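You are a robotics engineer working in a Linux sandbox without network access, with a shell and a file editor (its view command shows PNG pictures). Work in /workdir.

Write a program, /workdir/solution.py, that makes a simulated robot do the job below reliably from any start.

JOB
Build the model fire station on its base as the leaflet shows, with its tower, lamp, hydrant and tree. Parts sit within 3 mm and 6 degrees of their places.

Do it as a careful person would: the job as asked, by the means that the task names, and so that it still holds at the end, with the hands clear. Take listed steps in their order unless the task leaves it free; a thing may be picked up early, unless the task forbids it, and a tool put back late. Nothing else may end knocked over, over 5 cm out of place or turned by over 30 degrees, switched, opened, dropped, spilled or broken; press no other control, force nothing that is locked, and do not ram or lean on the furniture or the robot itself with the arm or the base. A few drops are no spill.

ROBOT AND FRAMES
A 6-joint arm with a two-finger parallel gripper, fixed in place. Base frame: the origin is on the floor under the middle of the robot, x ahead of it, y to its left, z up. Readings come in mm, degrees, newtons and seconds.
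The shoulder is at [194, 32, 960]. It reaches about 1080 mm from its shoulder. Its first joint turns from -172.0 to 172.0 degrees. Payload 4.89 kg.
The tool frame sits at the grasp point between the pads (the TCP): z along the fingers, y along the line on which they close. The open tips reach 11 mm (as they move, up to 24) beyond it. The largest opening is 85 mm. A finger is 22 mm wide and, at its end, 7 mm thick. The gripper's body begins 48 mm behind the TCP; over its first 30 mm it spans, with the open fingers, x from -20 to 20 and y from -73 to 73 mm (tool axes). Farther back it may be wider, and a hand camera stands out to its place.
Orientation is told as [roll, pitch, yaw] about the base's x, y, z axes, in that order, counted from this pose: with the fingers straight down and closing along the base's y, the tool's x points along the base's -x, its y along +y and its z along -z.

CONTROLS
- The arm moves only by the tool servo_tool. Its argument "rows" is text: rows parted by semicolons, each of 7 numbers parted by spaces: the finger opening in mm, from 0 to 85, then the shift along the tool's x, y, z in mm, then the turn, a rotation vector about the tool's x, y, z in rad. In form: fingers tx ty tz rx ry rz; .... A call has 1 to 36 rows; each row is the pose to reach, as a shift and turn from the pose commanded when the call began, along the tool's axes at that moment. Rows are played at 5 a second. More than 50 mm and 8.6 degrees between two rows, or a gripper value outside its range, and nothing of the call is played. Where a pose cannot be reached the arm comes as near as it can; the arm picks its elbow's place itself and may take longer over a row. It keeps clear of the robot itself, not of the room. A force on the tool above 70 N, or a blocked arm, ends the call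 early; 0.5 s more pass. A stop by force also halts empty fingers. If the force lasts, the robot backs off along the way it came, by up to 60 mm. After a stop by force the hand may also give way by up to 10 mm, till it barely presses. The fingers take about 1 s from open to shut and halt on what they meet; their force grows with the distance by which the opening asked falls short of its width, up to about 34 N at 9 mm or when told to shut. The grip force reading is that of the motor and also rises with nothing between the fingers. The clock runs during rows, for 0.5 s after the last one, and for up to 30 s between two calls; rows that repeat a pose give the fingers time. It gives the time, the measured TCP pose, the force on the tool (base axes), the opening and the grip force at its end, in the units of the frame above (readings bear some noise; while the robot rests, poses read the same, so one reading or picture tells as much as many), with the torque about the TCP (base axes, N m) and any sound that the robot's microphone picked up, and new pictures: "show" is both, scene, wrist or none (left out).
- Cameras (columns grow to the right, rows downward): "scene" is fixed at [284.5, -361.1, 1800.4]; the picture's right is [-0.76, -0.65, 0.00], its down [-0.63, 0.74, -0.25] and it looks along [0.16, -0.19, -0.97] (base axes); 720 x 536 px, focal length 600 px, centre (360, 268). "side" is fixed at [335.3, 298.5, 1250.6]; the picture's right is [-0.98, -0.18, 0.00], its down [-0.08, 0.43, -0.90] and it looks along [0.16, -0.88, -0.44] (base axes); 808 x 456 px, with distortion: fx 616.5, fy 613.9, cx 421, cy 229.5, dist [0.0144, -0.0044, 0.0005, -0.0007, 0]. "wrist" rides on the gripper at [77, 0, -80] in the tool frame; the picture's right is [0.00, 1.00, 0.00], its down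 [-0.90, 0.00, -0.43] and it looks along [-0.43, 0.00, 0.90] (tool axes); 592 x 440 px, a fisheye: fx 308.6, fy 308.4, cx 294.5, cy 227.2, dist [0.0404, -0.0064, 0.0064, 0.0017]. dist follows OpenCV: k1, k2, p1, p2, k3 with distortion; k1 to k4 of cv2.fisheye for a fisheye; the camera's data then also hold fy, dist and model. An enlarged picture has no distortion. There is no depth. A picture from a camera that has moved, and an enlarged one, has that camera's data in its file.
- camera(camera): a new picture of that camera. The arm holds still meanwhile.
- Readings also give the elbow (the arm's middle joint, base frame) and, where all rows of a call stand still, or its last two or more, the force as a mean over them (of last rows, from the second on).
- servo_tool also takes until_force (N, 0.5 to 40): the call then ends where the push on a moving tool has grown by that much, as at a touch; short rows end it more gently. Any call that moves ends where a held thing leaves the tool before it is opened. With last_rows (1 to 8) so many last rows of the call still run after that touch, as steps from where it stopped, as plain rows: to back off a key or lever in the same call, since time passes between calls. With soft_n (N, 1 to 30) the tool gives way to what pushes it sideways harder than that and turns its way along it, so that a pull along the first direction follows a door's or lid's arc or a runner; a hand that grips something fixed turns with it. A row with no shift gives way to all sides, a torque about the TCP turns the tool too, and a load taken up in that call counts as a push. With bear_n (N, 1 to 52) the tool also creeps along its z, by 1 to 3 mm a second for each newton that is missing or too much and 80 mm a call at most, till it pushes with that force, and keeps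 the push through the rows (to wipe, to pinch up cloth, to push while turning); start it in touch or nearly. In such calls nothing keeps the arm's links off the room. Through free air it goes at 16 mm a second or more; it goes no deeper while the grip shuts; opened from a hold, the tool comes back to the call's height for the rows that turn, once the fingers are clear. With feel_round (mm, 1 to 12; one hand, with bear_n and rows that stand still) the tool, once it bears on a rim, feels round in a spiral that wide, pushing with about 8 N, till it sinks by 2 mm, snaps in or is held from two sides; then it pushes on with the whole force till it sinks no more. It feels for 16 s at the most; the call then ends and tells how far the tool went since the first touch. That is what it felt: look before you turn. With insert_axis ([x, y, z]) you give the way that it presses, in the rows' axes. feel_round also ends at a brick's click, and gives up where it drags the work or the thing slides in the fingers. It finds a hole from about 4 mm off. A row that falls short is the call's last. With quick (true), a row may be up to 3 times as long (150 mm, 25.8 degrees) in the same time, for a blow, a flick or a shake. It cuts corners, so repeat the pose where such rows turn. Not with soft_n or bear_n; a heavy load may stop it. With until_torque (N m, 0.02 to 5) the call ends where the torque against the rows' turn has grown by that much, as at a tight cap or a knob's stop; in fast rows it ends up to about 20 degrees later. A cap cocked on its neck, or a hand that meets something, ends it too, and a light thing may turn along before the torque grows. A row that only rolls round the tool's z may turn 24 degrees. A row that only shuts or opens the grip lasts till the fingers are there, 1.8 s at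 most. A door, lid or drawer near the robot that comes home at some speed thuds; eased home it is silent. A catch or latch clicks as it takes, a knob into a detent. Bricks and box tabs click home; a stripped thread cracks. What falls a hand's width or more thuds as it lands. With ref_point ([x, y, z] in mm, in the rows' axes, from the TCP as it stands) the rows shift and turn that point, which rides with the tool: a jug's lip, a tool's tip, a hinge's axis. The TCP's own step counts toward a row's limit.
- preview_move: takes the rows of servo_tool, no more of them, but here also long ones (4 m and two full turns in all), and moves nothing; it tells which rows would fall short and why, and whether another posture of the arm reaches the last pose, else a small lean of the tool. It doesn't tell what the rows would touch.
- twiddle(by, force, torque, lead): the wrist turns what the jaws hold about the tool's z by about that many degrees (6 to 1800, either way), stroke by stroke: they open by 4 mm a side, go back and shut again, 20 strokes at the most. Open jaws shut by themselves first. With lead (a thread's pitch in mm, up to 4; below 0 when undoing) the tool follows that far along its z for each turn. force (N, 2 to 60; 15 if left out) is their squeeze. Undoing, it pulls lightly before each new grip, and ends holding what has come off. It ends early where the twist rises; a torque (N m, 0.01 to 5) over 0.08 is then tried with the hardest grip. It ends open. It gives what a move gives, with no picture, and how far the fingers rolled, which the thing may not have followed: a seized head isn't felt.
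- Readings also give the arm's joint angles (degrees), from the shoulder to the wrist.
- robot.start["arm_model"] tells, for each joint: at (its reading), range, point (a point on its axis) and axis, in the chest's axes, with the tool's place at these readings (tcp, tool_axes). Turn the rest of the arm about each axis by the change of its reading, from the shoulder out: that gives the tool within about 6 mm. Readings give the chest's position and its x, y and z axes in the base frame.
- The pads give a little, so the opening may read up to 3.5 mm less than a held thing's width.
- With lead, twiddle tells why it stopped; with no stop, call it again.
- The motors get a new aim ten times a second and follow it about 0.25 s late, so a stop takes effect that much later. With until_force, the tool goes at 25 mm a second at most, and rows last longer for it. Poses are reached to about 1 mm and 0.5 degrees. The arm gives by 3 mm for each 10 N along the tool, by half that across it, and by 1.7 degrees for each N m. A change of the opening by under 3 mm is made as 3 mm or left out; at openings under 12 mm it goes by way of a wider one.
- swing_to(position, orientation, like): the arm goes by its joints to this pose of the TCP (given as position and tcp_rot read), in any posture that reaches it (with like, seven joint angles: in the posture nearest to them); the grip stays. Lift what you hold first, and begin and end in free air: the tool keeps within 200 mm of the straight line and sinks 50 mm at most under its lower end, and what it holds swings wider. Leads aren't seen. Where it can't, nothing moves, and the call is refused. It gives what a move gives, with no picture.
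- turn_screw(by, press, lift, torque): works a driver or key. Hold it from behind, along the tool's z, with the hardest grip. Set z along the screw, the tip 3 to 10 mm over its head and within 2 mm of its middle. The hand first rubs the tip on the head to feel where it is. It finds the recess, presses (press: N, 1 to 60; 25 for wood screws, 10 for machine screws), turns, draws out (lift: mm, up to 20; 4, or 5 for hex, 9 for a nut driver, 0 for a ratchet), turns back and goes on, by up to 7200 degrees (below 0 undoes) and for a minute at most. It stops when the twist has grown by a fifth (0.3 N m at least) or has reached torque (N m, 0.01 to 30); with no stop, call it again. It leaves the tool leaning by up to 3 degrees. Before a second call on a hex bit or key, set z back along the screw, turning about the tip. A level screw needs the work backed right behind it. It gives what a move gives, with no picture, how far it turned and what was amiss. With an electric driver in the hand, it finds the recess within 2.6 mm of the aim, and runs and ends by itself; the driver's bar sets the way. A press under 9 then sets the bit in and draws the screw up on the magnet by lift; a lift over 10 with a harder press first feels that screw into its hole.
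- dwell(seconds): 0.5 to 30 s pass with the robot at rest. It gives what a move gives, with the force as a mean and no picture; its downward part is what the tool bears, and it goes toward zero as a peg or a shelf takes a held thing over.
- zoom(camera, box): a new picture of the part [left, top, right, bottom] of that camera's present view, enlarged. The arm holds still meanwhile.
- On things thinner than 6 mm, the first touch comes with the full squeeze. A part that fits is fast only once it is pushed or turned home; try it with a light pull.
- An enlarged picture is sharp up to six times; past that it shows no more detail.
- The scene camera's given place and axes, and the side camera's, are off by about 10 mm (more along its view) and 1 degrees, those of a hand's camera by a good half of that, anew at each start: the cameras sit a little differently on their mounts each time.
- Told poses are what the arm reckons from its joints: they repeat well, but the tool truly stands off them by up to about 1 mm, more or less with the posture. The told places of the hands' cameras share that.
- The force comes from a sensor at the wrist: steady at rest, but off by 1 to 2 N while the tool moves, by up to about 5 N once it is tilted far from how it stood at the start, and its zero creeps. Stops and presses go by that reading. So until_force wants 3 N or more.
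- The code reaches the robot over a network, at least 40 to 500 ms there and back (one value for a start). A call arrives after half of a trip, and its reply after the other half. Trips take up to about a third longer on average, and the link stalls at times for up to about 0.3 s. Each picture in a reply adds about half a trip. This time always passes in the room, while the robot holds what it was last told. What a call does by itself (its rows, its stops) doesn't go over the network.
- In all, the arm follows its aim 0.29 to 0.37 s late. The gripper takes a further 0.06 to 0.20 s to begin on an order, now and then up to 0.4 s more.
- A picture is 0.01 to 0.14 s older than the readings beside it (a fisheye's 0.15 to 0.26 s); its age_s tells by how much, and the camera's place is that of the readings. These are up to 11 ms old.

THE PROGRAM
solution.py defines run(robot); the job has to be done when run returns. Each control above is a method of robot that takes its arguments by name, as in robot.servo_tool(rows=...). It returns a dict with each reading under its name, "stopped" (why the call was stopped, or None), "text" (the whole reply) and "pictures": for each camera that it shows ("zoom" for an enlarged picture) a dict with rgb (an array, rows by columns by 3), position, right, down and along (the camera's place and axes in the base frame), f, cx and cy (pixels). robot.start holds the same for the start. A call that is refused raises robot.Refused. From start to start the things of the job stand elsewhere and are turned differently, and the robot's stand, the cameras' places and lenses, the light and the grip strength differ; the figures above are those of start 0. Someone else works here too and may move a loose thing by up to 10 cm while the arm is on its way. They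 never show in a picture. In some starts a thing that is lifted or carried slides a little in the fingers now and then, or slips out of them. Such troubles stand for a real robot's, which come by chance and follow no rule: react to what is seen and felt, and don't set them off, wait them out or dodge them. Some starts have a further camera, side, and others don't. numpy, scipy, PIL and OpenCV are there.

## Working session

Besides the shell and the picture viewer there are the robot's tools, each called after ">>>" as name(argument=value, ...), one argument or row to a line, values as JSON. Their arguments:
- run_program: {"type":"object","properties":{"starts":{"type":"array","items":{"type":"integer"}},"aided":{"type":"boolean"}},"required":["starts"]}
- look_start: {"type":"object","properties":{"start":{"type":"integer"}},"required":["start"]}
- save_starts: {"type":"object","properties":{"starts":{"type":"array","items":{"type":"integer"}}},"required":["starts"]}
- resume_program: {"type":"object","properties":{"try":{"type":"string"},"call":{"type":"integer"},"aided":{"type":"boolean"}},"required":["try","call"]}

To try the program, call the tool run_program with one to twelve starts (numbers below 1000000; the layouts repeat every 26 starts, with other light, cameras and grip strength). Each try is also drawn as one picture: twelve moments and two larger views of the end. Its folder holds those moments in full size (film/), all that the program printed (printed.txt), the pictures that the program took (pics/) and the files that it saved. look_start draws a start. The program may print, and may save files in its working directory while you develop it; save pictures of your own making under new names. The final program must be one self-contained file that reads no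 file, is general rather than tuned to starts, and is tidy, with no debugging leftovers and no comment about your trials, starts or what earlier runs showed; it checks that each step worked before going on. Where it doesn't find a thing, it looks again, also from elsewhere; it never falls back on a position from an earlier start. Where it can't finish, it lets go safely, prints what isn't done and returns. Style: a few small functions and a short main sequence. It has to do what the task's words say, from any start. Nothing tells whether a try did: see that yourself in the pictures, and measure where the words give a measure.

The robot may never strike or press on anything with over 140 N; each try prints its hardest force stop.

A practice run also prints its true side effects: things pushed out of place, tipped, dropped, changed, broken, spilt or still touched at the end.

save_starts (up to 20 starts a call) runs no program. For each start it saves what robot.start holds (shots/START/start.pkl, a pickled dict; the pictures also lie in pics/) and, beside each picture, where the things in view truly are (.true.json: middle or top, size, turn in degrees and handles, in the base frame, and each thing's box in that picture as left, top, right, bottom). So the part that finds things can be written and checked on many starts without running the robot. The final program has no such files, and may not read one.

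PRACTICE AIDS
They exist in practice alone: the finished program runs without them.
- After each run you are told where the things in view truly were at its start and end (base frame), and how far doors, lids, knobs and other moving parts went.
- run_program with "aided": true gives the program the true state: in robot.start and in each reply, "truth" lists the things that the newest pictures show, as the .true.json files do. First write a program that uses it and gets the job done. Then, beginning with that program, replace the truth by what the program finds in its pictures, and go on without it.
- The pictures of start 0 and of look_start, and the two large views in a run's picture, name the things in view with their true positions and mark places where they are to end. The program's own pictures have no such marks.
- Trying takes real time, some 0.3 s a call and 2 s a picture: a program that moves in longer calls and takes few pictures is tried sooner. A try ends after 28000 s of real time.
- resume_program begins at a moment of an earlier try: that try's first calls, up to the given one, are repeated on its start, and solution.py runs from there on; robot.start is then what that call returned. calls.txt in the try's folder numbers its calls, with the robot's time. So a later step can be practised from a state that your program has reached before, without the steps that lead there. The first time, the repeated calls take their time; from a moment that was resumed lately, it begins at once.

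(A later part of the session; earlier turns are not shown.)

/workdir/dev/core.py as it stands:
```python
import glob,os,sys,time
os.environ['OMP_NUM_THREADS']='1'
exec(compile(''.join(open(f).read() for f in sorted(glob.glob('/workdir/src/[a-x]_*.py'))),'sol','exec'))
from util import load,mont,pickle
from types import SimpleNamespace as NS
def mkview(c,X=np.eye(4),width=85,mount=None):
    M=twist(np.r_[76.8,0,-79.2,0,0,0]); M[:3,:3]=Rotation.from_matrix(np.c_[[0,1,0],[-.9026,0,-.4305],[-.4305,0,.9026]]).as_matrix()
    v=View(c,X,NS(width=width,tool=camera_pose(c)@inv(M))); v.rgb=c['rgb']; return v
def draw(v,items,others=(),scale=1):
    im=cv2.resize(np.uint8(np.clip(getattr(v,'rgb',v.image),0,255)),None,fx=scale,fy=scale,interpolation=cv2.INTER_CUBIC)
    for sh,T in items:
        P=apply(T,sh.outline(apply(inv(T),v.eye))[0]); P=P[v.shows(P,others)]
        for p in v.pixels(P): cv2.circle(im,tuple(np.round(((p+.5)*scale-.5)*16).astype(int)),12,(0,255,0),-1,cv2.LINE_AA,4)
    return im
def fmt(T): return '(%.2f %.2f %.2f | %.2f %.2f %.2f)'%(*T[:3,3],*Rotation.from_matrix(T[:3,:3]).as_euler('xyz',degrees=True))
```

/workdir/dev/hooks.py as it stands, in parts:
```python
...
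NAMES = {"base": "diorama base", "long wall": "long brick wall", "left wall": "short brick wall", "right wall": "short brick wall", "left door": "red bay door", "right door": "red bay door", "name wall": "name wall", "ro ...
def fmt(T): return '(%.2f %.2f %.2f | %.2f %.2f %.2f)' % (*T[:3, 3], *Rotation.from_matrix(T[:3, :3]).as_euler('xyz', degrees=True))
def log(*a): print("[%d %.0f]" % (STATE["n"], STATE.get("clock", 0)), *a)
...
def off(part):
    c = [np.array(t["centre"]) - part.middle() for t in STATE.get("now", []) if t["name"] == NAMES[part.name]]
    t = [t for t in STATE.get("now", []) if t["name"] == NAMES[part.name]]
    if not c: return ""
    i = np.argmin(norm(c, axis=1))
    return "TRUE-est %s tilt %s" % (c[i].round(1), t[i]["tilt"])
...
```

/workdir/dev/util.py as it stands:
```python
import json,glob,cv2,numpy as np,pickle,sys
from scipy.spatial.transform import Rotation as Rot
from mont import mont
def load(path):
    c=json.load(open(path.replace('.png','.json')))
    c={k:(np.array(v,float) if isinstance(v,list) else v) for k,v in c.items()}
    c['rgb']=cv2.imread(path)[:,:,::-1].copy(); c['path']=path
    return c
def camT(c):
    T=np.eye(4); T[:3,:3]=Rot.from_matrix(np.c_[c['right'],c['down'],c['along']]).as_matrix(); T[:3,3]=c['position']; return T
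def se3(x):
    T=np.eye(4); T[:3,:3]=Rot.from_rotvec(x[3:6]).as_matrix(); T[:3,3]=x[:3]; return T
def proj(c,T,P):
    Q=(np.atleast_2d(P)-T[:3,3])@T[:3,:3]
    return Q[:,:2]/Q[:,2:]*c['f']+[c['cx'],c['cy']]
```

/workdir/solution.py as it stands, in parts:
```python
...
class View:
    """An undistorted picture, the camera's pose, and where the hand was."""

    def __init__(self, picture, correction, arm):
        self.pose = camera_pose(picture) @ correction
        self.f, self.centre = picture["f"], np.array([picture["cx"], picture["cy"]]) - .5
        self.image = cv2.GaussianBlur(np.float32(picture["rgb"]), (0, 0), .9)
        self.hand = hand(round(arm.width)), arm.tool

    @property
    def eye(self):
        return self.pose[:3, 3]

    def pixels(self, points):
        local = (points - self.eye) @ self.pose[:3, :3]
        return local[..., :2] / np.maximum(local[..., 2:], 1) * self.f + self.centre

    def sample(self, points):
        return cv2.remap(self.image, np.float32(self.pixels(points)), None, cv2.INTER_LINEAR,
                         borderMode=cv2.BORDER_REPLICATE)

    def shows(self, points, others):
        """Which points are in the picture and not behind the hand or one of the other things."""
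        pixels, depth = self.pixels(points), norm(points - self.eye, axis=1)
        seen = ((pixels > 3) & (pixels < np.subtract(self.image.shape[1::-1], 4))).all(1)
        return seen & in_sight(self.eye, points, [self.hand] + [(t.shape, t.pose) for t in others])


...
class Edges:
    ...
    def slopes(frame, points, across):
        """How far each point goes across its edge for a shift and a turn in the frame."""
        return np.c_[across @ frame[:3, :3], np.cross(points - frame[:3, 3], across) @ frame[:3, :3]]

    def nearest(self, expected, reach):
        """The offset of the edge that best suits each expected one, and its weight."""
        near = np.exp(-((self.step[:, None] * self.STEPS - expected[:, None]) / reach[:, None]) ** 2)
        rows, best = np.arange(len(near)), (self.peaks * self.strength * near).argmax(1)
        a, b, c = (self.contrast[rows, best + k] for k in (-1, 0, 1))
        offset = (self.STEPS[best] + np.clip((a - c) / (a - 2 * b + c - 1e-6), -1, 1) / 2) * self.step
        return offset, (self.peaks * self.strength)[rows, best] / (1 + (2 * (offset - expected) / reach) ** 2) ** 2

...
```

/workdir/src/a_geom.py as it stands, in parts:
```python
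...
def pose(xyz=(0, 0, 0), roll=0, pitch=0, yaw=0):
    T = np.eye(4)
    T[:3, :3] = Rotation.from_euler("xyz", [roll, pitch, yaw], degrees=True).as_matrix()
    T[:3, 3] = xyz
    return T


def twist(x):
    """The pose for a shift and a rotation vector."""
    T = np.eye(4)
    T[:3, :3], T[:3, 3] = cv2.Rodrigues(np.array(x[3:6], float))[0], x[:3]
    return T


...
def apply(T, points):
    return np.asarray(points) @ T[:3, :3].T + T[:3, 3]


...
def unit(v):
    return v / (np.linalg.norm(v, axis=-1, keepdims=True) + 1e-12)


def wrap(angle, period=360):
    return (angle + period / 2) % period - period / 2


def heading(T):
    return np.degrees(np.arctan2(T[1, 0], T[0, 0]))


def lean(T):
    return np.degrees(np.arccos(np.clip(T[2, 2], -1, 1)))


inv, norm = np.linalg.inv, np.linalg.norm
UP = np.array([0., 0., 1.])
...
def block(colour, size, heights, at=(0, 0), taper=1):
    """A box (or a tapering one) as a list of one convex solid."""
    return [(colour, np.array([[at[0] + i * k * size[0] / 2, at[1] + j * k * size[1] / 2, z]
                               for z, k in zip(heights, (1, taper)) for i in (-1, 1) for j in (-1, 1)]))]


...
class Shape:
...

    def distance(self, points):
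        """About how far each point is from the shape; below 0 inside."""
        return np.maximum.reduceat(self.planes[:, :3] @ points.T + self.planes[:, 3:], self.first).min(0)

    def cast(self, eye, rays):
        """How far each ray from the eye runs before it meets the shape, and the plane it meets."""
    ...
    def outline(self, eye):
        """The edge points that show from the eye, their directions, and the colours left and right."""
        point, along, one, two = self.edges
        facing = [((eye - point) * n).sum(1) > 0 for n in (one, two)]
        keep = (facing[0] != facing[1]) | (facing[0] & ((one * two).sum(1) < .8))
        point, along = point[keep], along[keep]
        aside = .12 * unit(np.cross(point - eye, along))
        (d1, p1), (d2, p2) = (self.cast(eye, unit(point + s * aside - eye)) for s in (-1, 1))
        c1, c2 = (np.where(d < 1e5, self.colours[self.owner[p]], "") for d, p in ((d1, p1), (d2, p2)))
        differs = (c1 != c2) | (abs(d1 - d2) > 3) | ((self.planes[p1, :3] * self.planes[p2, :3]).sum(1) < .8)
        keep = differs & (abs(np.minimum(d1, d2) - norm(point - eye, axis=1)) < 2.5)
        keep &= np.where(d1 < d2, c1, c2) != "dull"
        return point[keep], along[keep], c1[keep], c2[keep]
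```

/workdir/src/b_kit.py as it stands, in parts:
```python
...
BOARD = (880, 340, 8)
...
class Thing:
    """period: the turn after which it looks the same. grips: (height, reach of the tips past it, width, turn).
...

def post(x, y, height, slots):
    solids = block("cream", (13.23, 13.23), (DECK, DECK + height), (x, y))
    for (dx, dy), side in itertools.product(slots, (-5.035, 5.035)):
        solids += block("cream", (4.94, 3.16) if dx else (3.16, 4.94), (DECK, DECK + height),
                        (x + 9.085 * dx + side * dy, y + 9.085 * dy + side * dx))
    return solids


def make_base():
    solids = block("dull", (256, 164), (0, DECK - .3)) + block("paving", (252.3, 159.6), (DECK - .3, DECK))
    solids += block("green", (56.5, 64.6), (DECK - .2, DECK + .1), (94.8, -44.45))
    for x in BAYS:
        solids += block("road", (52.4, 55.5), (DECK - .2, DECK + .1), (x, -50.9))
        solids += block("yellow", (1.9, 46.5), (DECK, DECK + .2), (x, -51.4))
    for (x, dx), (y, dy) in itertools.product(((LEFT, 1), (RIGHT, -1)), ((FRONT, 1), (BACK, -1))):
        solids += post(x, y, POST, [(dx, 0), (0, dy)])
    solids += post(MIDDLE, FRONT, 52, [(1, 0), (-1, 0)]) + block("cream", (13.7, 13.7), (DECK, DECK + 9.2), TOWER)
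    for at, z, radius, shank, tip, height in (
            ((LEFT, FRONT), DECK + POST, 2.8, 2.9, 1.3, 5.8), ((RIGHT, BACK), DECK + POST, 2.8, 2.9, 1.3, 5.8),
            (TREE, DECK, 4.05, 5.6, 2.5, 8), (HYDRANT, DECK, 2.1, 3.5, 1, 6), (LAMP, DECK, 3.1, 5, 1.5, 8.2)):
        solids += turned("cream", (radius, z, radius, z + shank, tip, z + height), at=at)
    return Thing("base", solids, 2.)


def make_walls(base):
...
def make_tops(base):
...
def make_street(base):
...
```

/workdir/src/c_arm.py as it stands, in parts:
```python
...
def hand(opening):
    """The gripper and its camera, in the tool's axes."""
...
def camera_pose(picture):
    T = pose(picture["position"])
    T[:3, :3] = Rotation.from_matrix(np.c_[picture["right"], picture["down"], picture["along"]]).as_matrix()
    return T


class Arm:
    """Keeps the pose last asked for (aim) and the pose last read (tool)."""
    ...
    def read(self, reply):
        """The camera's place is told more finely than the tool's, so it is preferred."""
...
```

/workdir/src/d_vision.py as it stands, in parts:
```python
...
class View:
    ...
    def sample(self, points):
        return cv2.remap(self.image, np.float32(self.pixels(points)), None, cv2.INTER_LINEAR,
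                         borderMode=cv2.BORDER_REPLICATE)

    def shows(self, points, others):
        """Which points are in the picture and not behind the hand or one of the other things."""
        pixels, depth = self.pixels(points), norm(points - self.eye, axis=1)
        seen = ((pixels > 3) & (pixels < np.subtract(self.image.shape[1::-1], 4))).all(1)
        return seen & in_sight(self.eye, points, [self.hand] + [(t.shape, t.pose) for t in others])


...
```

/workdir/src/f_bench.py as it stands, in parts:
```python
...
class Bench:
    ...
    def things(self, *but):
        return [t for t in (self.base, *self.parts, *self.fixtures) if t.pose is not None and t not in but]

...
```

View /workdir/dev/v.png

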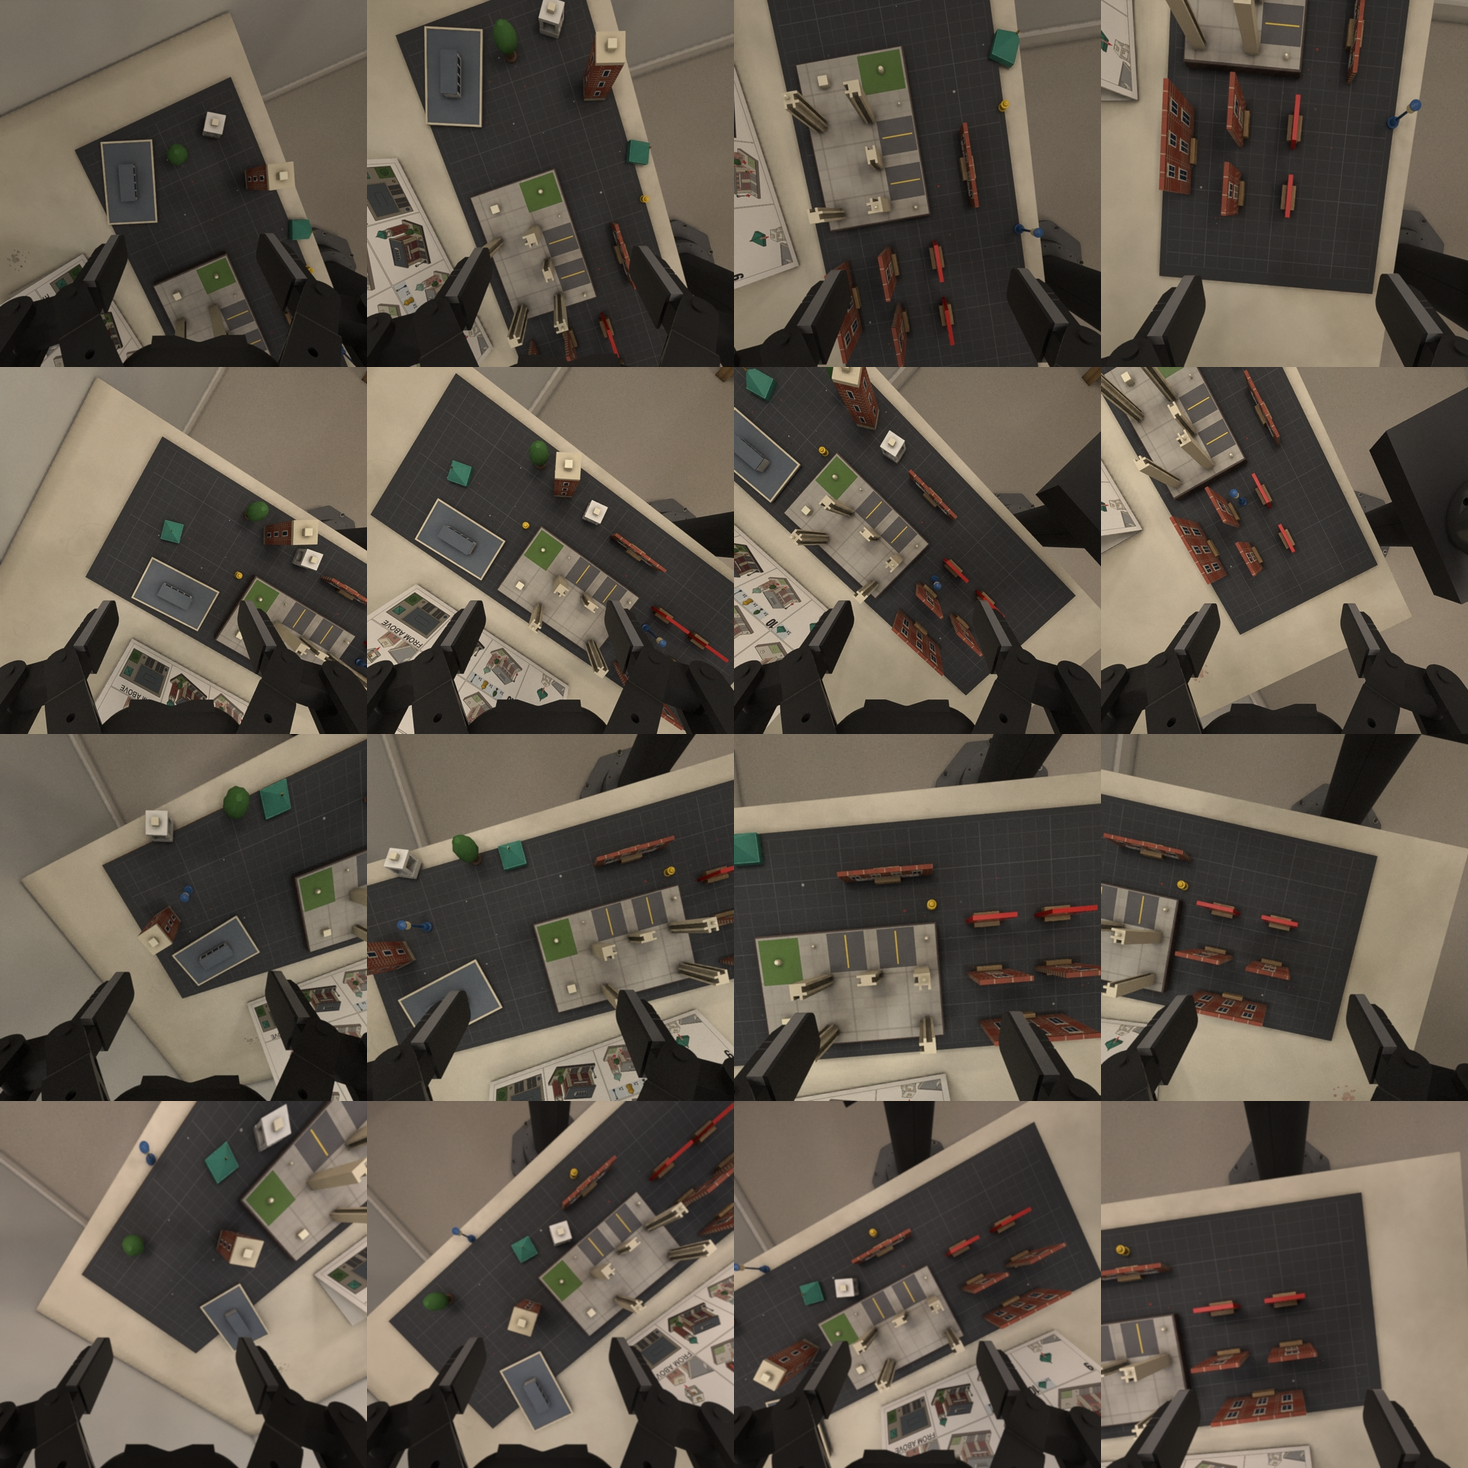

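```bash
cd /workdir/dev; cat >> core.py <<'E'
def kit():
    base=make_base(); parts=make_walls(base)+make_tops(base)+make_street(base)
    board=Thing("board", block("dark", BOARD[:2], (-BOARD[2], 0)), 4., 180)
    return board,base,parts
def zooms(run): return sorted(glob.glob(f'/workdir/runs/{run}/pics/*zoom.png'),key=lambda f:int(os.path.basename(f).split('_')[0]))
RUNS=['015_start%d'%s for s in (0,16,17,21,22,92,123)]
E
cat > col.py <<'E'
from core import *
board,base,parts=kit(); D=[]
for run in RUNS:
    X,poses,idx=pickle.load(open(f'../runs/{run}/survey.pkl','rb'))
    for t in [board,base]+parts: t.pose=poses[t.name]
    meds=[]
    for k,f in enumerate(zooms(run)):
        v=mkview(load(f),X); S={}
        for t in [board,base]+parts:
            if t.name=='hydrant' and '16' in run: continue
            st=max(1,len(t.shape.skin)//900)
            P=apply(t.pose,t.shape.skin[::st]); N=t.shape.normals[::st]@t.pose[:3,:3].T; C=t.shape.skin_colours[::st]
            c=(unit(v.eye-P)*N).sum(1); ok=c>np.random.rand(len(c)); P,C=P[ok],C[ok]
            ok=v.shows(P,[base]+parts)
            if ok.any():
                rgb=v.sample(P[ok][None])[0]
                for c in set(C[ok]): S.setdefault(c if c not in('green','yellow','cream') else c+'_'+t.name,[]).append(rgb[C[ok]==c])
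        P=apply(board.pose,[(x,y,-8) for x in range(-440,440,10) for y in(-185,185)]); ok=v.shows(P,[base]+parts)
        if ok.any(): S['table']=[v.sample(P[ok][None])[0]]
        if 'dark' in S:
            m=np.median(np.vstack(S['dark']),0); meds.append(m)
            if k<4: ref=m
            D.append((run,k,m,ref,{c:np.vstack(a) for c,a in S.items()}))
    meds=np.array(meds); print(run,meds[:4].mean(0).round(),'G',np.percentile(meds[:,1],[0,10,50,90,100]).round(),'sd uv',np.log(meds/meds[:,1:2]).std(0).round(3))
pickle.dump(D,open('col.pkl','wb'))
for c in sorted({c for d in D for c in d[4]}):
    A=np.vstack([d[4][c]/d[3]*d[3][1] for d in D if c in d[4]])+4
    F=np.c_[np.log(A[:,0]/A[:,1]),np.log(A[:,2]/A[:,1]),np.log(A.max(1))]
    print('%-14s'%c,len(A),np.median(A-4,0).round(),' '.join(str(np.percentile(F[:,i],[5,25,50,75,95]).round(2)) for i in range(3)))
E
OMP_NUM_THREADS=1 python3 col.py
```

```text
015_start0 [44. 42. 40.] G [32. 35. 41. 55. 58.] sd uv [0.008 0.    0.009]
015_start16 [58. 53. 50.] G [35. 40. 51. 67. 69.] sd uv [0.009 0.    0.009]
015_start17 [63. 60. 56.] G [47. 50. 62. 75. 82.] sd uv [0.007 0.    0.01 ]
015_start21 [53. 50. 47.] G [42. 46. 55. 69. 73.] sd uv [0.013 0.    0.01 ]
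015_start22 [52. 48. 44.] G [37. 40. 51. 68. 74.] sd uv [0.014 0.    0.013]
015_start92 [53. 50. 49.] G [40. 43. 51. 62. 68.] sd uv [0.007 0.    0.011]
015_start123 [52. 50. 47.] G [42. 45. 52. 68. 71.] sd uv [0.009 0.    0.015]
blue           8287 [40. 55. 76.] [-0.56 -0.42 -0.32 -0.18 -0.01] [-0.    0.23  0.33  0.38  0.43] [3.78 4.12 4.39 4.67 5.01]
brick          42255 [70. 48. 39.] [0.04 0.21 0.39 0.52 0.64] [-0.35 -0.27 -0.22 -0.16 -0.04] [3.67 4.07 4.3  4.57 4.95]
brown          2370 [41. 33. 26.] [0.04 0.18 0.23 0.25 0.28] [-0.36 -0.28 -0.25 -0.21 -0.08] [3.4  3.62 3.81 3.99 4.26]
cream_base     2116 [97. 90. 73.] [0.03 0.06 0.07 0.09 0.11] [-0.27 -0.22 -0.19 -0.16 -0.12] [3.81 4.35 4.61 4.83 5.25]
cream_belfry   987 [180. 174. 154.] [0.01 0.02 0.03 0.04 0.06] [-0.18 -0.14 -0.13 -0.12 -0.07] [4.72 5.02 5.21 5.33 5.47]
cream_lamp     1048 [115. 106.  82.] [0.01 0.05 0.07 0.08 0.12] [-0.32 -0.29 -0.25 -0.18 -0.08] [4.19 4.59 4.78 4.97 5.19]
cream_roof     2049 [146. 141. 124.] [0.01 0.03 0.04 0.05 0.06] [-0.18 -0.15 -0.13 -0.11 -0.08] [4.06 4.81 5.01 5.15 5.32]
cream_tower    2640 [163. 154. 131.] [0.03 0.05 0.05 0.06 0.13] [-0.22 -0.18 -0.16 -0.15 -0.12] [3.98 4.81 5.12 5.29 5.45]
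dark           10644 [50. 50. 50.] [-0.02 -0.01 -0.    0.01  0.06] [-0.08 -0.01  0.    0.01  0.02] [3.66 3.89 4.01 4.12 4.36]
dull           1227 [54. 49. 42.] [-0.03  0.07  0.12  0.18  0.25] [-0.36 -0.15 -0.1  -0.07 -0.04] [3.2  3.63 4.08 4.38 4.69]
green_base     1044 [77. 97. 54.] [-0.26 -0.24 -0.23 -0.2  -0.11] [-0.63 -0.6  -0.55 -0.48 -0.35] [4.37 4.54 4.62 4.7  4.87]
green_tree     11719 [47. 71. 37.] [-0.43 -0.41 -0.4  -0.38 -0.12] [-0.7  -0.66 -0.63 -0.61 -0.32] [3.77 4.1  4.32 4.49 4.73]
paving         7973 [131. 127. 117.] [0.02 0.03 0.03 0.04 0.05] [-0.1  -0.08 -0.08 -0.07 -0.06] [4.59 4.79 4.91 5.   5.14]
red            7178 [78. 32. 26.] [0.25 0.69 0.93 1.23 1.61] [-0.43 -0.31 -0.15 -0.06  0.01] [3.75 4.11 4.41 4.86 5.27]
road           1777 [82. 80. 78.] [0.01 0.02 0.02 0.03 0.06] [-0.14 -0.04 -0.01 -0.    0.01] [4.24 4.37 4.46 4.56 4.78]
slate          13744 [76. 82. 87.] [-0.09 -0.07 -0.07 -0.06  0.01] [-0.06  0.05  0.06  0.07  0.08] [4.14 4.39 4.51 4.62 4.79]
table          5593 [168. 161. 144.] [0.02 0.03 0.04 0.05 0.05] [-0.13 -0.12 -0.11 -0.11 -0.1 ] [4.92 5.06 5.15 5.22 5.34]
teal           16597 [51. 94. 82.] [-0.65 -0.63 -0.61 -0.55 -0.34] [-0.17 -0.15 -0.14 -0.13 -0.11] [3.89 4.43 4.59 4.73 4.87]
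white          9551 [145. 144. 137.] [-0.01  0.01  0.01  0.02  0.04] [-0.09 -0.06 -0.05 -0.04 -0.03] [3.98 4.45 5.01 5.27 5.45]
yellow_base    40 [143. 128.  85.] [0.08 0.09 0.1  0.11 0.11] [-0.51 -0.47 -0.44 -0.37 -0.35] [4.84 4.93 4.99 5.08 5.21]
yellow_hydrant 5185 [138. 113.  38.] [0.1  0.16 0.19 0.21 0.26] [-2.15 -1.33 -0.97 -0.74 -0.36] [4.1  4.53 4.96 5.17 5.42]
```

```bash
cd /workdir; cat > src/d_vision.py <<'E'


# ---------------------------------------------------------------- pictures

PALETTE = {   # log(red / green), log(blue / green) and log(brightness) with the board as grey, and their spreads
    "dark": (0, 0, 3.8, .04, .05, .4), "road": (.02, -.01, 4.46, .03, .04, .2),
    "slate": (-.07, .06, 4.5, .025, .035, .3), "paving": (.03, -.08, 4.9, .02, .03, .25),
    "white": (.01, -.05, 5.05, .02, .03, .45), "table": (.04, -.115, 5.15, .03, .04, .25),
    "cream": (.05, -.16, 4.9, .03, .06, .45), "tan": (.2, -.35, 4.6, .06, .1, .4),
    "brown": (.23, -.25, 3.8, .05, .08, .3), "brick": (.44, -.22, 4.35, .16, .09, .4),
    "red": (1.05, -.17, 4.5, .25, .18, .5), "yellow": (.19, -1.1, 4.9, .07, .4, .45),
    "green": (-.4, -.63, 4.3, .08, .12, .35), "lawn": (-.23, -.55, 4.6, .06, .1, .25),
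    "teal": (-.58, -.14, 4.55, .12, .06, .35), "blue": (-.35, .33, 4.4, .14, .1, .4)}


def likeness(rgb):
    """For each colour of the palette, from 0 to 1, how well it explains the pixels beside the one that does best."""
    red, green, blue = np.moveaxis(np.log(rgb + 4), -1, 0)
    features = red - green, blue - green, np.maximum(np.maximum(red, green), blue)
    misfit = np.array([4 + sum(((f - c[k]) / c[k + 3]) ** 2 for k, f in enumerate(features))
                       for c in PALETTE.values()])
    return dict(zip(PALETTE, (misfit.min(0) / misfit) ** 2))


def suits(colours, likenesses):
    """The likeness of each row of pixels to the colour named for that row."""
    result = np.zeros_like(likenesses["dark"])
    for colour in set(colours) & set(PALETTE):
        result[colours == colour] = likenesses[colour][colours == colour]
    return result


def in_sight(eye, points, screens):
    """Which points are not behind one of the screens (shape, pose)."""
    rays, depth = unit(points - eye), norm(points - eye, axis=1)
    seen = np.ones(len(points), bool)
    for shape, T in screens:
        near = seen & (norm(np.cross(apply(T, shape.middle) - eye, rays), axis=1) < shape.radius)
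        if near.any():
            seen[near] = shape.cast(apply(inv(T), eye), rays[near] @ T[:3, :3])[0] > depth[near] - 1.5
    return seen


class View:
    """An undistorted picture, the camera's pose, and where the hand was."""

    def __init__(self, picture, correction, gain, arm):
        self.pose = camera_pose(picture) @ correction
        self.f, self.centre = picture["f"], np.array([picture["cx"], picture["cy"]]) - .5
        self.image = cv2.GaussianBlur(np.float32(picture["rgb"] * gain), (0, 0), .9)
        self.hand = hand(round(arm.width)), arm.tool

    @property
    def eye(self):
        return self.pose[:3, 3]

    def pixels(self, points):
        local = (points - self.eye) @ self.pose[:3, :3]
        return np.float32(local[..., :2] / np.maximum(local[..., 2:], 1) * self.f + self.centre)

    def sample(self, points):
        return cv2.remap(self.image, self.pixels(points), None, cv2.INTER_LINEAR, borderMode=cv2.BORDER_REPLICATE)

    def shows(self, points, things):
        """Which points are in the picture and not behind the hand or one of the things."""
        pixels = self.pixels(points)
        seen = ((pixels > 3) & (pixels < np.subtract(self.image.shape[1::-1], 4))).all(1)
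        seen[seen] = in_sight(self.eye, points[seen], [self.hand] + [(t.shape, t.pose) for t in things])
        return seen

    def skin(self, shape, T, others):
        """What the picture holds where the shape should show, the colours due there, and the share not hidden."""
        points, normals, colours = shape.samples(400)
        points = apply(T, points)
        front = (normals @ T[:3, :3].T * unit(self.eye - points)).sum(1) > .15
        front[front] = in_sight(self.eye, points[front], [(shape, T)])
        seen = front & self.shows(points, others)
        return self.sample(points[None])[0, seen], colours[seen], seen.sum() / max(1, front.sum())

    def evidence(self, colours, others):
        """For each colour a map that is above 0 where it shows, below where not, and 0 on known things."""
        free = np.ones(self.image.shape[:2], np.float32)
        for shape, T in [self.hand] + [(t.shape, t.pose) for t in others]:
            for _, corners in shape.solids:
                outline = cv2.convexHull(np.int32(self.pixels(apply(T, corners))))
                cv2.polylines(cv2.fillConvexPoly(free, outline, 0), [outline], True, 0, 4)
        likenesses = likeness(self.image)
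        return {colour: (likenesses[colour] - .35) * free for colour in colours}


# ---------------------------------------------------------------- finding shapes in pictures

def anneal(merit, tries, steps, keep):
    """Breeds ever closer variants of the best tries; gives the best of all."""
    random = np.random.default_rng(0)
    for scale in (1, .7, .45, .25, .12, .06):
        best = tries[np.argsort(-merit(tries))[:keep]]
        tries = np.vstack([best, random.choice(best, 500) + random.normal(size=(500, len(steps))) * steps * scale])
    return tries[np.argmax(merit(tries))]


def search(shape, views, others, floor, allowed, roll=0, tilt=0):
    """By colours alone, the rough pose of a shape that rests on the floor, rolled that far, or None."""
    points, normals, colours = shape.samples(160)
    rest, random = pose(roll=roll) @ pose(-shape.middle), np.random.default_rng(0)
    points, normals, height = apply(rest, points), normals @ rest[:3, :3].T, -apply(rest, shape.corners)[:, 2].min()
    names = sorted(set(colours) & set(PALETTE), key=lambda name: -np.sum(colours == name))
    maps, spots = [view.evidence(names, others) for view in views], []
    for view, evidence in zip(views, maps):
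        pixels = (np.argwhere(evidence[names[0]] > .5)[:, ::-1] - view.centre) / view.f
        rays = np.c_[pixels, np.ones(len(pixels))] @ view.pose[:3, :3].T
        spots.append(view.eye + rays * (floor + height - view.eye[2]) / rays[:, 2:])
    spots = np.vstack(spots)[allowed(np.vstack(spots))]

    def turns(tries):
        return Rotation.from_euler("XYZ", tries[..., 3:], degrees=True).as_matrix()

    def merit(tries):
        turn, total = turns(tries).transpose(0, 2, 1), 0
        at, facing = points @ turn + tries[:, None, :3], normals @ turn
        for view, evidence in zip(views, maps):
            pixels, area = view.pixels(at), (facing @ unit(view.eye - tries[:, :3])[..., None])[..., 0].clip(0)
            for name in names:
                found = cv2.remap(evidence[name], np.ascontiguousarray(pixels[:, colours == name]), None, 0)
                total += (found * area[:, colours == name]).sum(1)
        return total - 1e3 * (~allowed(tries[:, :3]) | (abs(tries[:, 2] - floor - height) > 6))

    if len(spots):
        tries = np.c_[random.choice(spots, 2500), np.zeros((2500, 2)), random.uniform(0, 360, 2500)]
        best = anneal(merit, tries, [shape.radius / 5, shape.radius / 5, 3, tilt, tilt, 12], 25)
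        T = pose(best[:3])
        T[:3, :3] = turns(best)
        return T @ rest


def slopes(frame, points, across):
    """How far each point goes across its edge for a shift and a turn in the frame."""
    return np.c_[across @ frame[:3, :3], np.cross(points - frame[:3, 3], across) @ frame[:3, :3]]


class Edges:
    """For each point of a shape's outline, how much a line across it looks like that edge, step by step."""
    STEPS = np.arange(-14, 15)

    def __init__(self, shape, T, views, others, reach):
        rows = [self.scan(shape, T, view, others, reach) for view in views]
        self.points, self.across, self.step, self.by_camera, g, suited = map(np.concatenate, zip(*rows))
        peaks = (g >= np.roll(g, 1, 1)) & (g > np.roll(g, -1, 1)) & (g > 2) & (abs(self.STEPS) < 13)
        self.contrast, self.strength = g, peaks * g / (g + 6) * (.15 + .85 * suited)

    def scan(self, shape, T, view, others, reach):
        points, along, left, right = shape.outline(apply(inv(T), view.eye))
        seen = view.shows(apply(T, points), others)
        points, along, left, right = apply(T, points[seen]), along[seen] @ T[:3, :3].T, left[seen], right[seen]
        across, pixel = unit(np.cross(points - view.eye, along)), norm(points - view.eye, axis=1) / view.f
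        step = np.maximum(reach / 12, pixel / 2)
        lines = points[:, None] + (step[:, None] * self.STEPS)[..., None] * across[:, None]
        contrast = suited = np.ones(lines.shape[:2])
        if seen.any():
            rgb = sum(view.sample(lines + (k * pixel[:, None] * along)[:, None]) for k in (-1.5, 0, 1.5)) / 3
            contrast, likenesses = 2 * norm(np.gradient(rgb, axis=1), axis=2), likeness(rgb)
            for own, other, anchor in ((left, right, 4), (right, left, 0)):
                side = np.where((own == "")[:, None], 1 - .7 * suits(other, likenesses), suits(own, likenesses))
                suited = suited * cv2.filter2D(side, -1, (np.arange(5) != anchor)[None] / 4, anchor=(anchor, 0))
        return points, across, step, -slopes(view.pose, points, across), contrast, suited

    def nearest(self, expected):
        """The offset of the edge that best suits each expected one, and its weight."""
        reach = np.maximum(.8, 3 * self.step)
        near = np.exp(-((self.step[:, None] * self.STEPS - expected[:, None]) / reach[:, None]) ** 2)
        rows, best = np.arange(len(near)), (self.strength * near).argmax(1)
        a, b, c = (self.contrast[rows, best + k] for k in (-1, 0, 1))
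        offset = (self.STEPS[best] + np.clip((a - c) / (a - 2 * b + c - 1e-6), -1, 1) / 2) * self.step
        return offset, self.strength[rows, best] / (1 + (2 * (offset - expected) / reach) ** 2) ** 2

    def best_change(self, slope, doubt):
        """The change of pose, within about the doubt, that lays most of the outline on edges."""
        strength = cv2.GaussianBlur(self.strength, (7, 1), 1)
        rows = np.random.default_rng(0).permutation(len(strength))[:600]

        def merit(tries):
            bins = np.clip(np.rint(tries @ slope[rows].T / self.step[rows]).astype(int) + 14, 0, 28)
            return strength[rows, bins].sum(1) * np.exp(-((tries / doubt) ** 2).sum(1) / 100)

        steps = np.minimum(doubt, 4 * np.median(self.step) / np.sqrt((slope ** 2).mean(0) + 1e-9))
        return anneal(merit, np.zeros((1, len(doubt))), steps, 8)


def spread(x, y, z, roll, pitch, yaw):
    return np.r_[x, y, z, np.radians([roll, pitch, yaw])] + 1e-6


def fit(shape, T, views, others, doubt, reach, pivot=np.eye(4), camera_doubt=spread(0, 0, 0, 0, 0, 0)):
    """The pose near T at which the shape's outline lies on the pictures' edges, and how well it does (0 to 1).
    doubt tells how far T may be off about the pivot; with camera_doubt, the views are corrected as well."""
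    frame, doubt, total, quality = T @ pivot, np.r_[doubt, camera_doubt], np.zeros(12), 0
    for reach in [reach / 2.2 ** k for k in range(5) if reach / 2.2 ** k > 1.5] + [1, 1]:
        edges = Edges(shape, T, views, others, reach)
        if len(edges.points) < 8:
            return T, 0
        slope = np.c_[slopes(frame, edges.points, edges.across), edges.by_camera]
        x = edges.best_change(slope, doubt) if reach > 1 else np.zeros(12)
        for _ in range(6):
            offset, weight = edges.nearest(slope @ x)
            weighted = slope.T * weight / (.4 ** 2 + (2 * edges.step) ** 2)
            x = np.linalg.solve(weighted @ slope + np.diag(doubt ** -2), weighted @ offset - total / doubt ** 2)
        T, total, quality = frame @ twist(x[:6]) @ inv(frame) @ T, total + x, np.minimum(5 * weight, 1).mean()
        for view in views:
            view.pose = view.pose @ twist(x[6:])
    return T, quality


def colour_match(shape, T, views, others):
    """How well the shape's colours show at this pose (0 to 1), and how much of it is in the best of the views."""
    rgb, colours, shown = zip(*(view.skin(shape, T, others) for view in views))
    match = suits(np.concatenate(colours), likeness(np.concatenate(rgb)))
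    return match.sum() / max(1, len(match)), max(shown)
E
python3 - <<'E'
s=open('src/a_geom.py').read()
s=s.replace('''    def distance(self, points):''','''    def samples(self, count):
        """Some points of the skin, with their normals and colours."""
        some = np.random.default_rng(0).permutation(len(self.skin))[:count]
        return self.skin[some], self.normals[some], self.skin_colours[some]

    def distance(self, points):''')
s=s.replace('''keep &= np.where(d1 < d2, c1, c2) != "dull"''','''keep &= ~np.isin(np.where(d1 < d2, c1, c2), ("dull", "table"))''')
s=s.replace('''        return point[keep], along[keep], c1[keep], c2[keep]''','''        return point[keep], along[keep], *(np.where(c == "dull", "", c)[keep] for c in (c1, c2))''')
open('src/a_geom.py','w').write(s)
s=open('src/b_kit.py').read()
s=s.replace('block("green", (56.5','block("lawn", (56.5')
s=s.replace('''def post(x''','''def make_board():
    solids = block("dark", BOARD[:2], (-BOARD[2], 0)) + block("table", np.add(BOARD[:2], 70), (-9, -BOARD[2]))
    return Thing("board", solids, 4., 180)


def post(x''')
open('src/b_kit.py','w').write(s)
s=open('dev/core.py').read()
s=s.replace("def mkview(c,X=np.eye(4),width=85,mount=None)","def mkview(c,X=np.eye(4),gain=1.,width=85)").replace("View(c,X,NS","View(c,X,gain,NS")
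s=s.replace('board=Thing("board", block("dark", BOARD[:2], (-BOARD[2], 0)), 4., 180)','board=make_board()')
open('dev/core.py','w').write(s)
E
cd dev; cat > t2.py <<'E'
from core import *
import json
board,base,parts=kit()
M=[]
for s in range(26):
    d=pickle.load(open(f'../shots/{s}/start.pkl','rb')); c=d['pictures']['scene']
    tr={t['name']:t for f in glob.glob(f'../shots/{s}/pics/*.true.json') for t in json.load(open(f))['things']}
    w=tr['long brick wall']; TB=pose([*w['centre'][:2],748],yaw=w['yaw'])@pose((245,-130,0))
    med=np.percentile(c['rgb'].reshape(-1,3),85,axis=0)
    v=mkview(c,gain=np.array([165,158,142])/med); a=Arm(NS(start=d)); v.hand=hand(85),a.tool
    rgb,col,sh=v.skin(board.shape,TB,[])
    t=time.time(); T=search(board.shape,[v],[],739,lambda p:norm(p[:,:2],axis=1)<1200)
    e=inv(TB)@T
    print(s,med,np.median(rgb[col=='dark'],0).round(),np.median(rgb[col=='table'],0).round(),e[:3,3].round(),round(wrap(heading(e),180),1),np.round(colour_match(board.shape,T,[v],[]),2),'%.2f'%(time.time()-t),a.mount[:3,3].round(1))
E
OMP_NUM_THREADS=1 python3 t2.py
```

```text
0 [177. 160. 135.] [52. 52. 51.] [159. 151. 132.] [ 34. -16.   1.] 0.7 [0.74 0.96] 0.17 [ 76.7   0.  -79.1]
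1 [161. 149. 135.] [56. 55. 54.] [157. 151. 139.] [0. 4. 1.] -0.7 [0.7  0.91] 0.13 [ 76.5   0.  -79.2]
2 [160. 141. 117.] [52. 51. 52.] [155. 147. 132.] [ -0. -34.  -3.] -0.7 [0.76 1.  ] 0.11 [ 77.2  -0.2 -79.4]
3 [167. 150. 128.] [54. 53. 53.] [168. 159. 142.] [-17.  -5.  -4.] 0.4 [0.78 1.  ] 0.13 [ 76.8  -0.2 -79.3]
4 [164. 146. 120.] [50. 49. 49.] [150. 142. 127.] [ 17. -17.   1.] -1.2 [0.77 1.  ] 0.16 [ 76.9   0.3 -79.4]
5 [174. 161. 147.] [53. 52. 50.] [143. 135. 111.] [55.  6. -4.] 0.0 [0.7  0.92] 0.14 [ 76.9  -0.3 -79.2]
6 [186. 167. 136.] [53. 53. 53.] [163. 156. 140.] [27. -9.  2.] -0.5 [0.76 1.  ] 0.15 [ 76.7   0.  -79.3]
7 [176. 161. 140.] [53. 53. 52.] [153. 147. 129.] [-14.   9.  -2.] 0.2 [0.7  0.98] 0.14 [ 76.5  -0.4 -79.5]
8 [174. 148. 118.] [53. 52. 52.] [161. 153. 137.] [6. 4. 2.] 0.3 [0.79 1.  ] 0.14 [ 77.1   0.2 -79.3]
9 [166. 150. 131.] [53. 52. 49.] [152. 143. 122.] [11. -3. -0.] -1.3 [0.7  0.99] 0.14 [ 76.9   0.1 -79.4]
10 [171. 155. 132.] [52. 52. 52.] [158. 150. 134.] [ -1. -19.   1.] 0.4 [0.75 1.  ] 0.15 [ 77.1  -0.2 -79.1]
11 [163. 151. 131.] [52. 52. 51.] [164. 155. 136.] [  1. -25.  -2.] 0.9 [0.7 1. ] 0.14 [ 77.3   0.2 -79. ]
12 [161. 149. 132.] [54. 52. 50.] [159. 150. 126.] [-15. -16.   5.] -1.2 [0.67 0.97] 0.14 [ 76.8  -0.3 -79.4]
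13 [183. 162. 137.] [53. 53. 54.] [166. 157. 141.] [-12. -27.   1.] -0.7 [0.77 1.  ] 0.15 [ 76.8   0.3 -79.4]
14 [166. 152. 131.] [52. 51. 51.] [151. 144. 127.] [55.  5.  0.] -6.5 [0.66 0.89] 0.15 [ 76.8   0.1 -79.4]
15 [159. 149. 129.] [53. 53. 55.] [162. 155. 138.] [  9. -19.  -0.] -0.6 [0.82 1.  ] 0.14 [ 76.7  -0.  -79.2]
16 [162. 147. 123.] [53. 53. 53.] [135. 135. 127.] [30.  4.  3.] 0.6 [0.74 0.96] 0.14 [ 77.    0.3 -79.3]
17 [154. 141. 121.] [55. 54. 52.] [164. 154. 136.] [42. 26. -3.] -7.7 [0.67 0.97] 0.13 [ 77.2   0.3 -79.1]
18 [146. 130. 111.] [51. 49. 48.] [155. 146. 125.] [ 7. -7.  0.] 0.5 [0.74 0.97] 0.12 [ 77.3   0.4 -79.4]
19 [160. 146. 123.] [54. 53. 53.] [167. 159. 143.] [14. -6.  1.] 0.3 [0.75 1.  ] 0.12 [ 77.2  -0.1 -79.4]
20 [159. 150. 136.] [57. 56. 53.] [172. 160. 134.] [-38. -14.  -0.] -0.3 [0.65 0.98] 0.12 [ 77.    0.1 -79.7]
21 [190. 157. 128.] [52. 51. 48.] [143. 142. 120.] [-69. -17.   1.] -5.8 [0.67 0.88] 0.12 [ 76.6  -0.4 -79.2]
22 [177. 156. 128.] [53. 52. 52.] [160. 152. 134.] [91. -1. -3.] 0.1 [0.65 0.93] 0.12 [ 77.1  -0.3 -79.2]
23 [157. 143. 123.] [51. 50. 51.] [158. 151. 136.] [ 11. -34.  -2.] 0.7 [0.76 1.  ] 0.11 [ 77.3  -0.2 -79.2]
24 [164. 149. 125.] [52. 52. 51.] [133. 143. 127.] [ 20. -29.   4.] 1.9 [0.69 0.95] 0.12 [ 76.6  -0.1 -79.3]
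25 [199. 179. 154.] [55. 55. 55.] [147. 139. 125.] [-14.  -1.   4.] -0.2 [0.75 0.94] 0.13 [ 77.3  -0.1 -79.3]
```

```bash
cd /workdir/dev; cat >> core.py <<'E'
import json
exec(open('/workdir/dev/hooks.py').read().split('def fmt')[0])
def truth(run,first=True):
    out={}
    for l in open(f'/workdir/runs/{run}/replies.txt'):
        for t in json.loads(l).get('truth') or []: out[t['name'],tuple(t['centre'])]=t
    return list(out.values())
def err(p,T,tr):
    c=apply(T,p.shape.middle-(3*UP if p.name=='spire' else 0)); t=min([t for t in tr if t['name']==NAMES[p.name]],key=lambda t:norm(t['centre']-c))
    return '%-10s d=%-18s yaw %5.1f tilt %4.1f/%-2d'%(p.name,(c-t['centre']).round(1),wrap(heading(T)-t['yaw'],p.period)*(p.period>15),lean(T),t['tilt']),norm(c-t['centre'])
E
cat > t3.py <<'E'
from core import *
board,base,parts=kit()
for run in RUNS+['015_start20']:
    X0,poses,idx=pickle.load(open(f'../runs/{run}/survey.pkl','rb')); tr=truth(run)
    C=[load(f) for f in zooms(run)]; board.pose=poses['board']
    gain=np.array([165,158,142])/np.percentile(np.vstack([c['rgb'] for c in C[:4]]).reshape(-1,3),85,axis=0)
    V=[mkview(c,gain=gain) for c in C[:4]]
    m=np.median(np.vstack([rgb[col=='dark'] for rgb,col,_ in (v.skin(board.shape,board.pose,[]) for v in V)]),0); gain=gain*52/m
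    V=[mkview(c,gain=gain) for c in C[:9]]
    allowed=lambda p:(abs(apply(inv(board.pose),p)[:,:2]+(0,10))<(480,205)).all(1)
    t=time.time(); T=search(base.shape,V[:4],[],748,allowed); print('==',run,m.round(),err(base,T,tr)[0],'%.1fs'%(time.time()-t))
    told=V[0].pose
    for k in range(2):
        t=time.time(); T,q=fit(base.shape,T,V,[],spread(8,8,8,.1,.1,4),(24,8)[k],camera_doubt=spread(7,7,9,.7,.7,.7)); X=inv(told)@V[0].pose
        print('  cal',fmt(X),fmt(T),'%.2f %.1fs'%(q,time.time()-t))
    base.pose=T; board.pose[2,3]=T[2,3]
    board.pose,q=fit(board.shape,board.pose@pose((15,-12,0),yaw=2),V[:4],[base],spread(30,30,0,0,0,4),60); print('  board',fmt(board.pose),'%.2f'%q)
    found=[base]
    for p in sorted(parts,key=lambda p:-np.prod(np.sort(p.shape.high-p.shape.low)[1:])*(1.5 if p.name=='tower' else 1)):
        t=time.time(); p.pose=search(p.shape,V[:4],found,744,allowed); cm=colour_match(p.shape,p.pose,V[:4],found)[0]
        e,d=err(p,p.pose,tr)
        p.pose,q=fit(p.shape,p.pose,V[:4],found,spread(4,4,4,1,1,10*(p.period>15)),10); e2,d2=err(p,p.pose,tr)
        if d2>2 or d>6 or q<.6 or run==RUNS[0]: print('  ',e,'%.2f'%cm,'|',e2[10:],'%.2f %.2f %.1fs'%(q,colour_match(p.shape,p.pose,V[:4],found)[0],time.time()-t))
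        found.append(p)
    pickle.dump((X,gain,{t.name:t.pose for t in found+[board]},idx),open(f'../runs/{run}/off.pkl','wb'))
E
OMP_NUM_THREADS=1 python3 t3.py
```

```text
Traceback (most recent call last):
  File "/workdir/dev/t3.py", line 11, in <module>
    t=time.time(); T=search(base.shape,V[:4],[],748,allowed); print('==',run,m.round(),err(base,T,tr)[0],'%.1fs'%(time.time()-t))
                                                                                       ~~~^^^^^^^^^^^
  File "/workdir/dev/core.py", line 30, in err
    c=apply(T,p.shape.middle-(3*UP if p.name=='spire' else 0)); t=min([t for t in tr if t['name']==NAMES[p.name]],key=lambda t:norm(t['centre']-c))
  File "sol", line 37, in apply
TypeError: 'NoneType' object is not subscriptable
```

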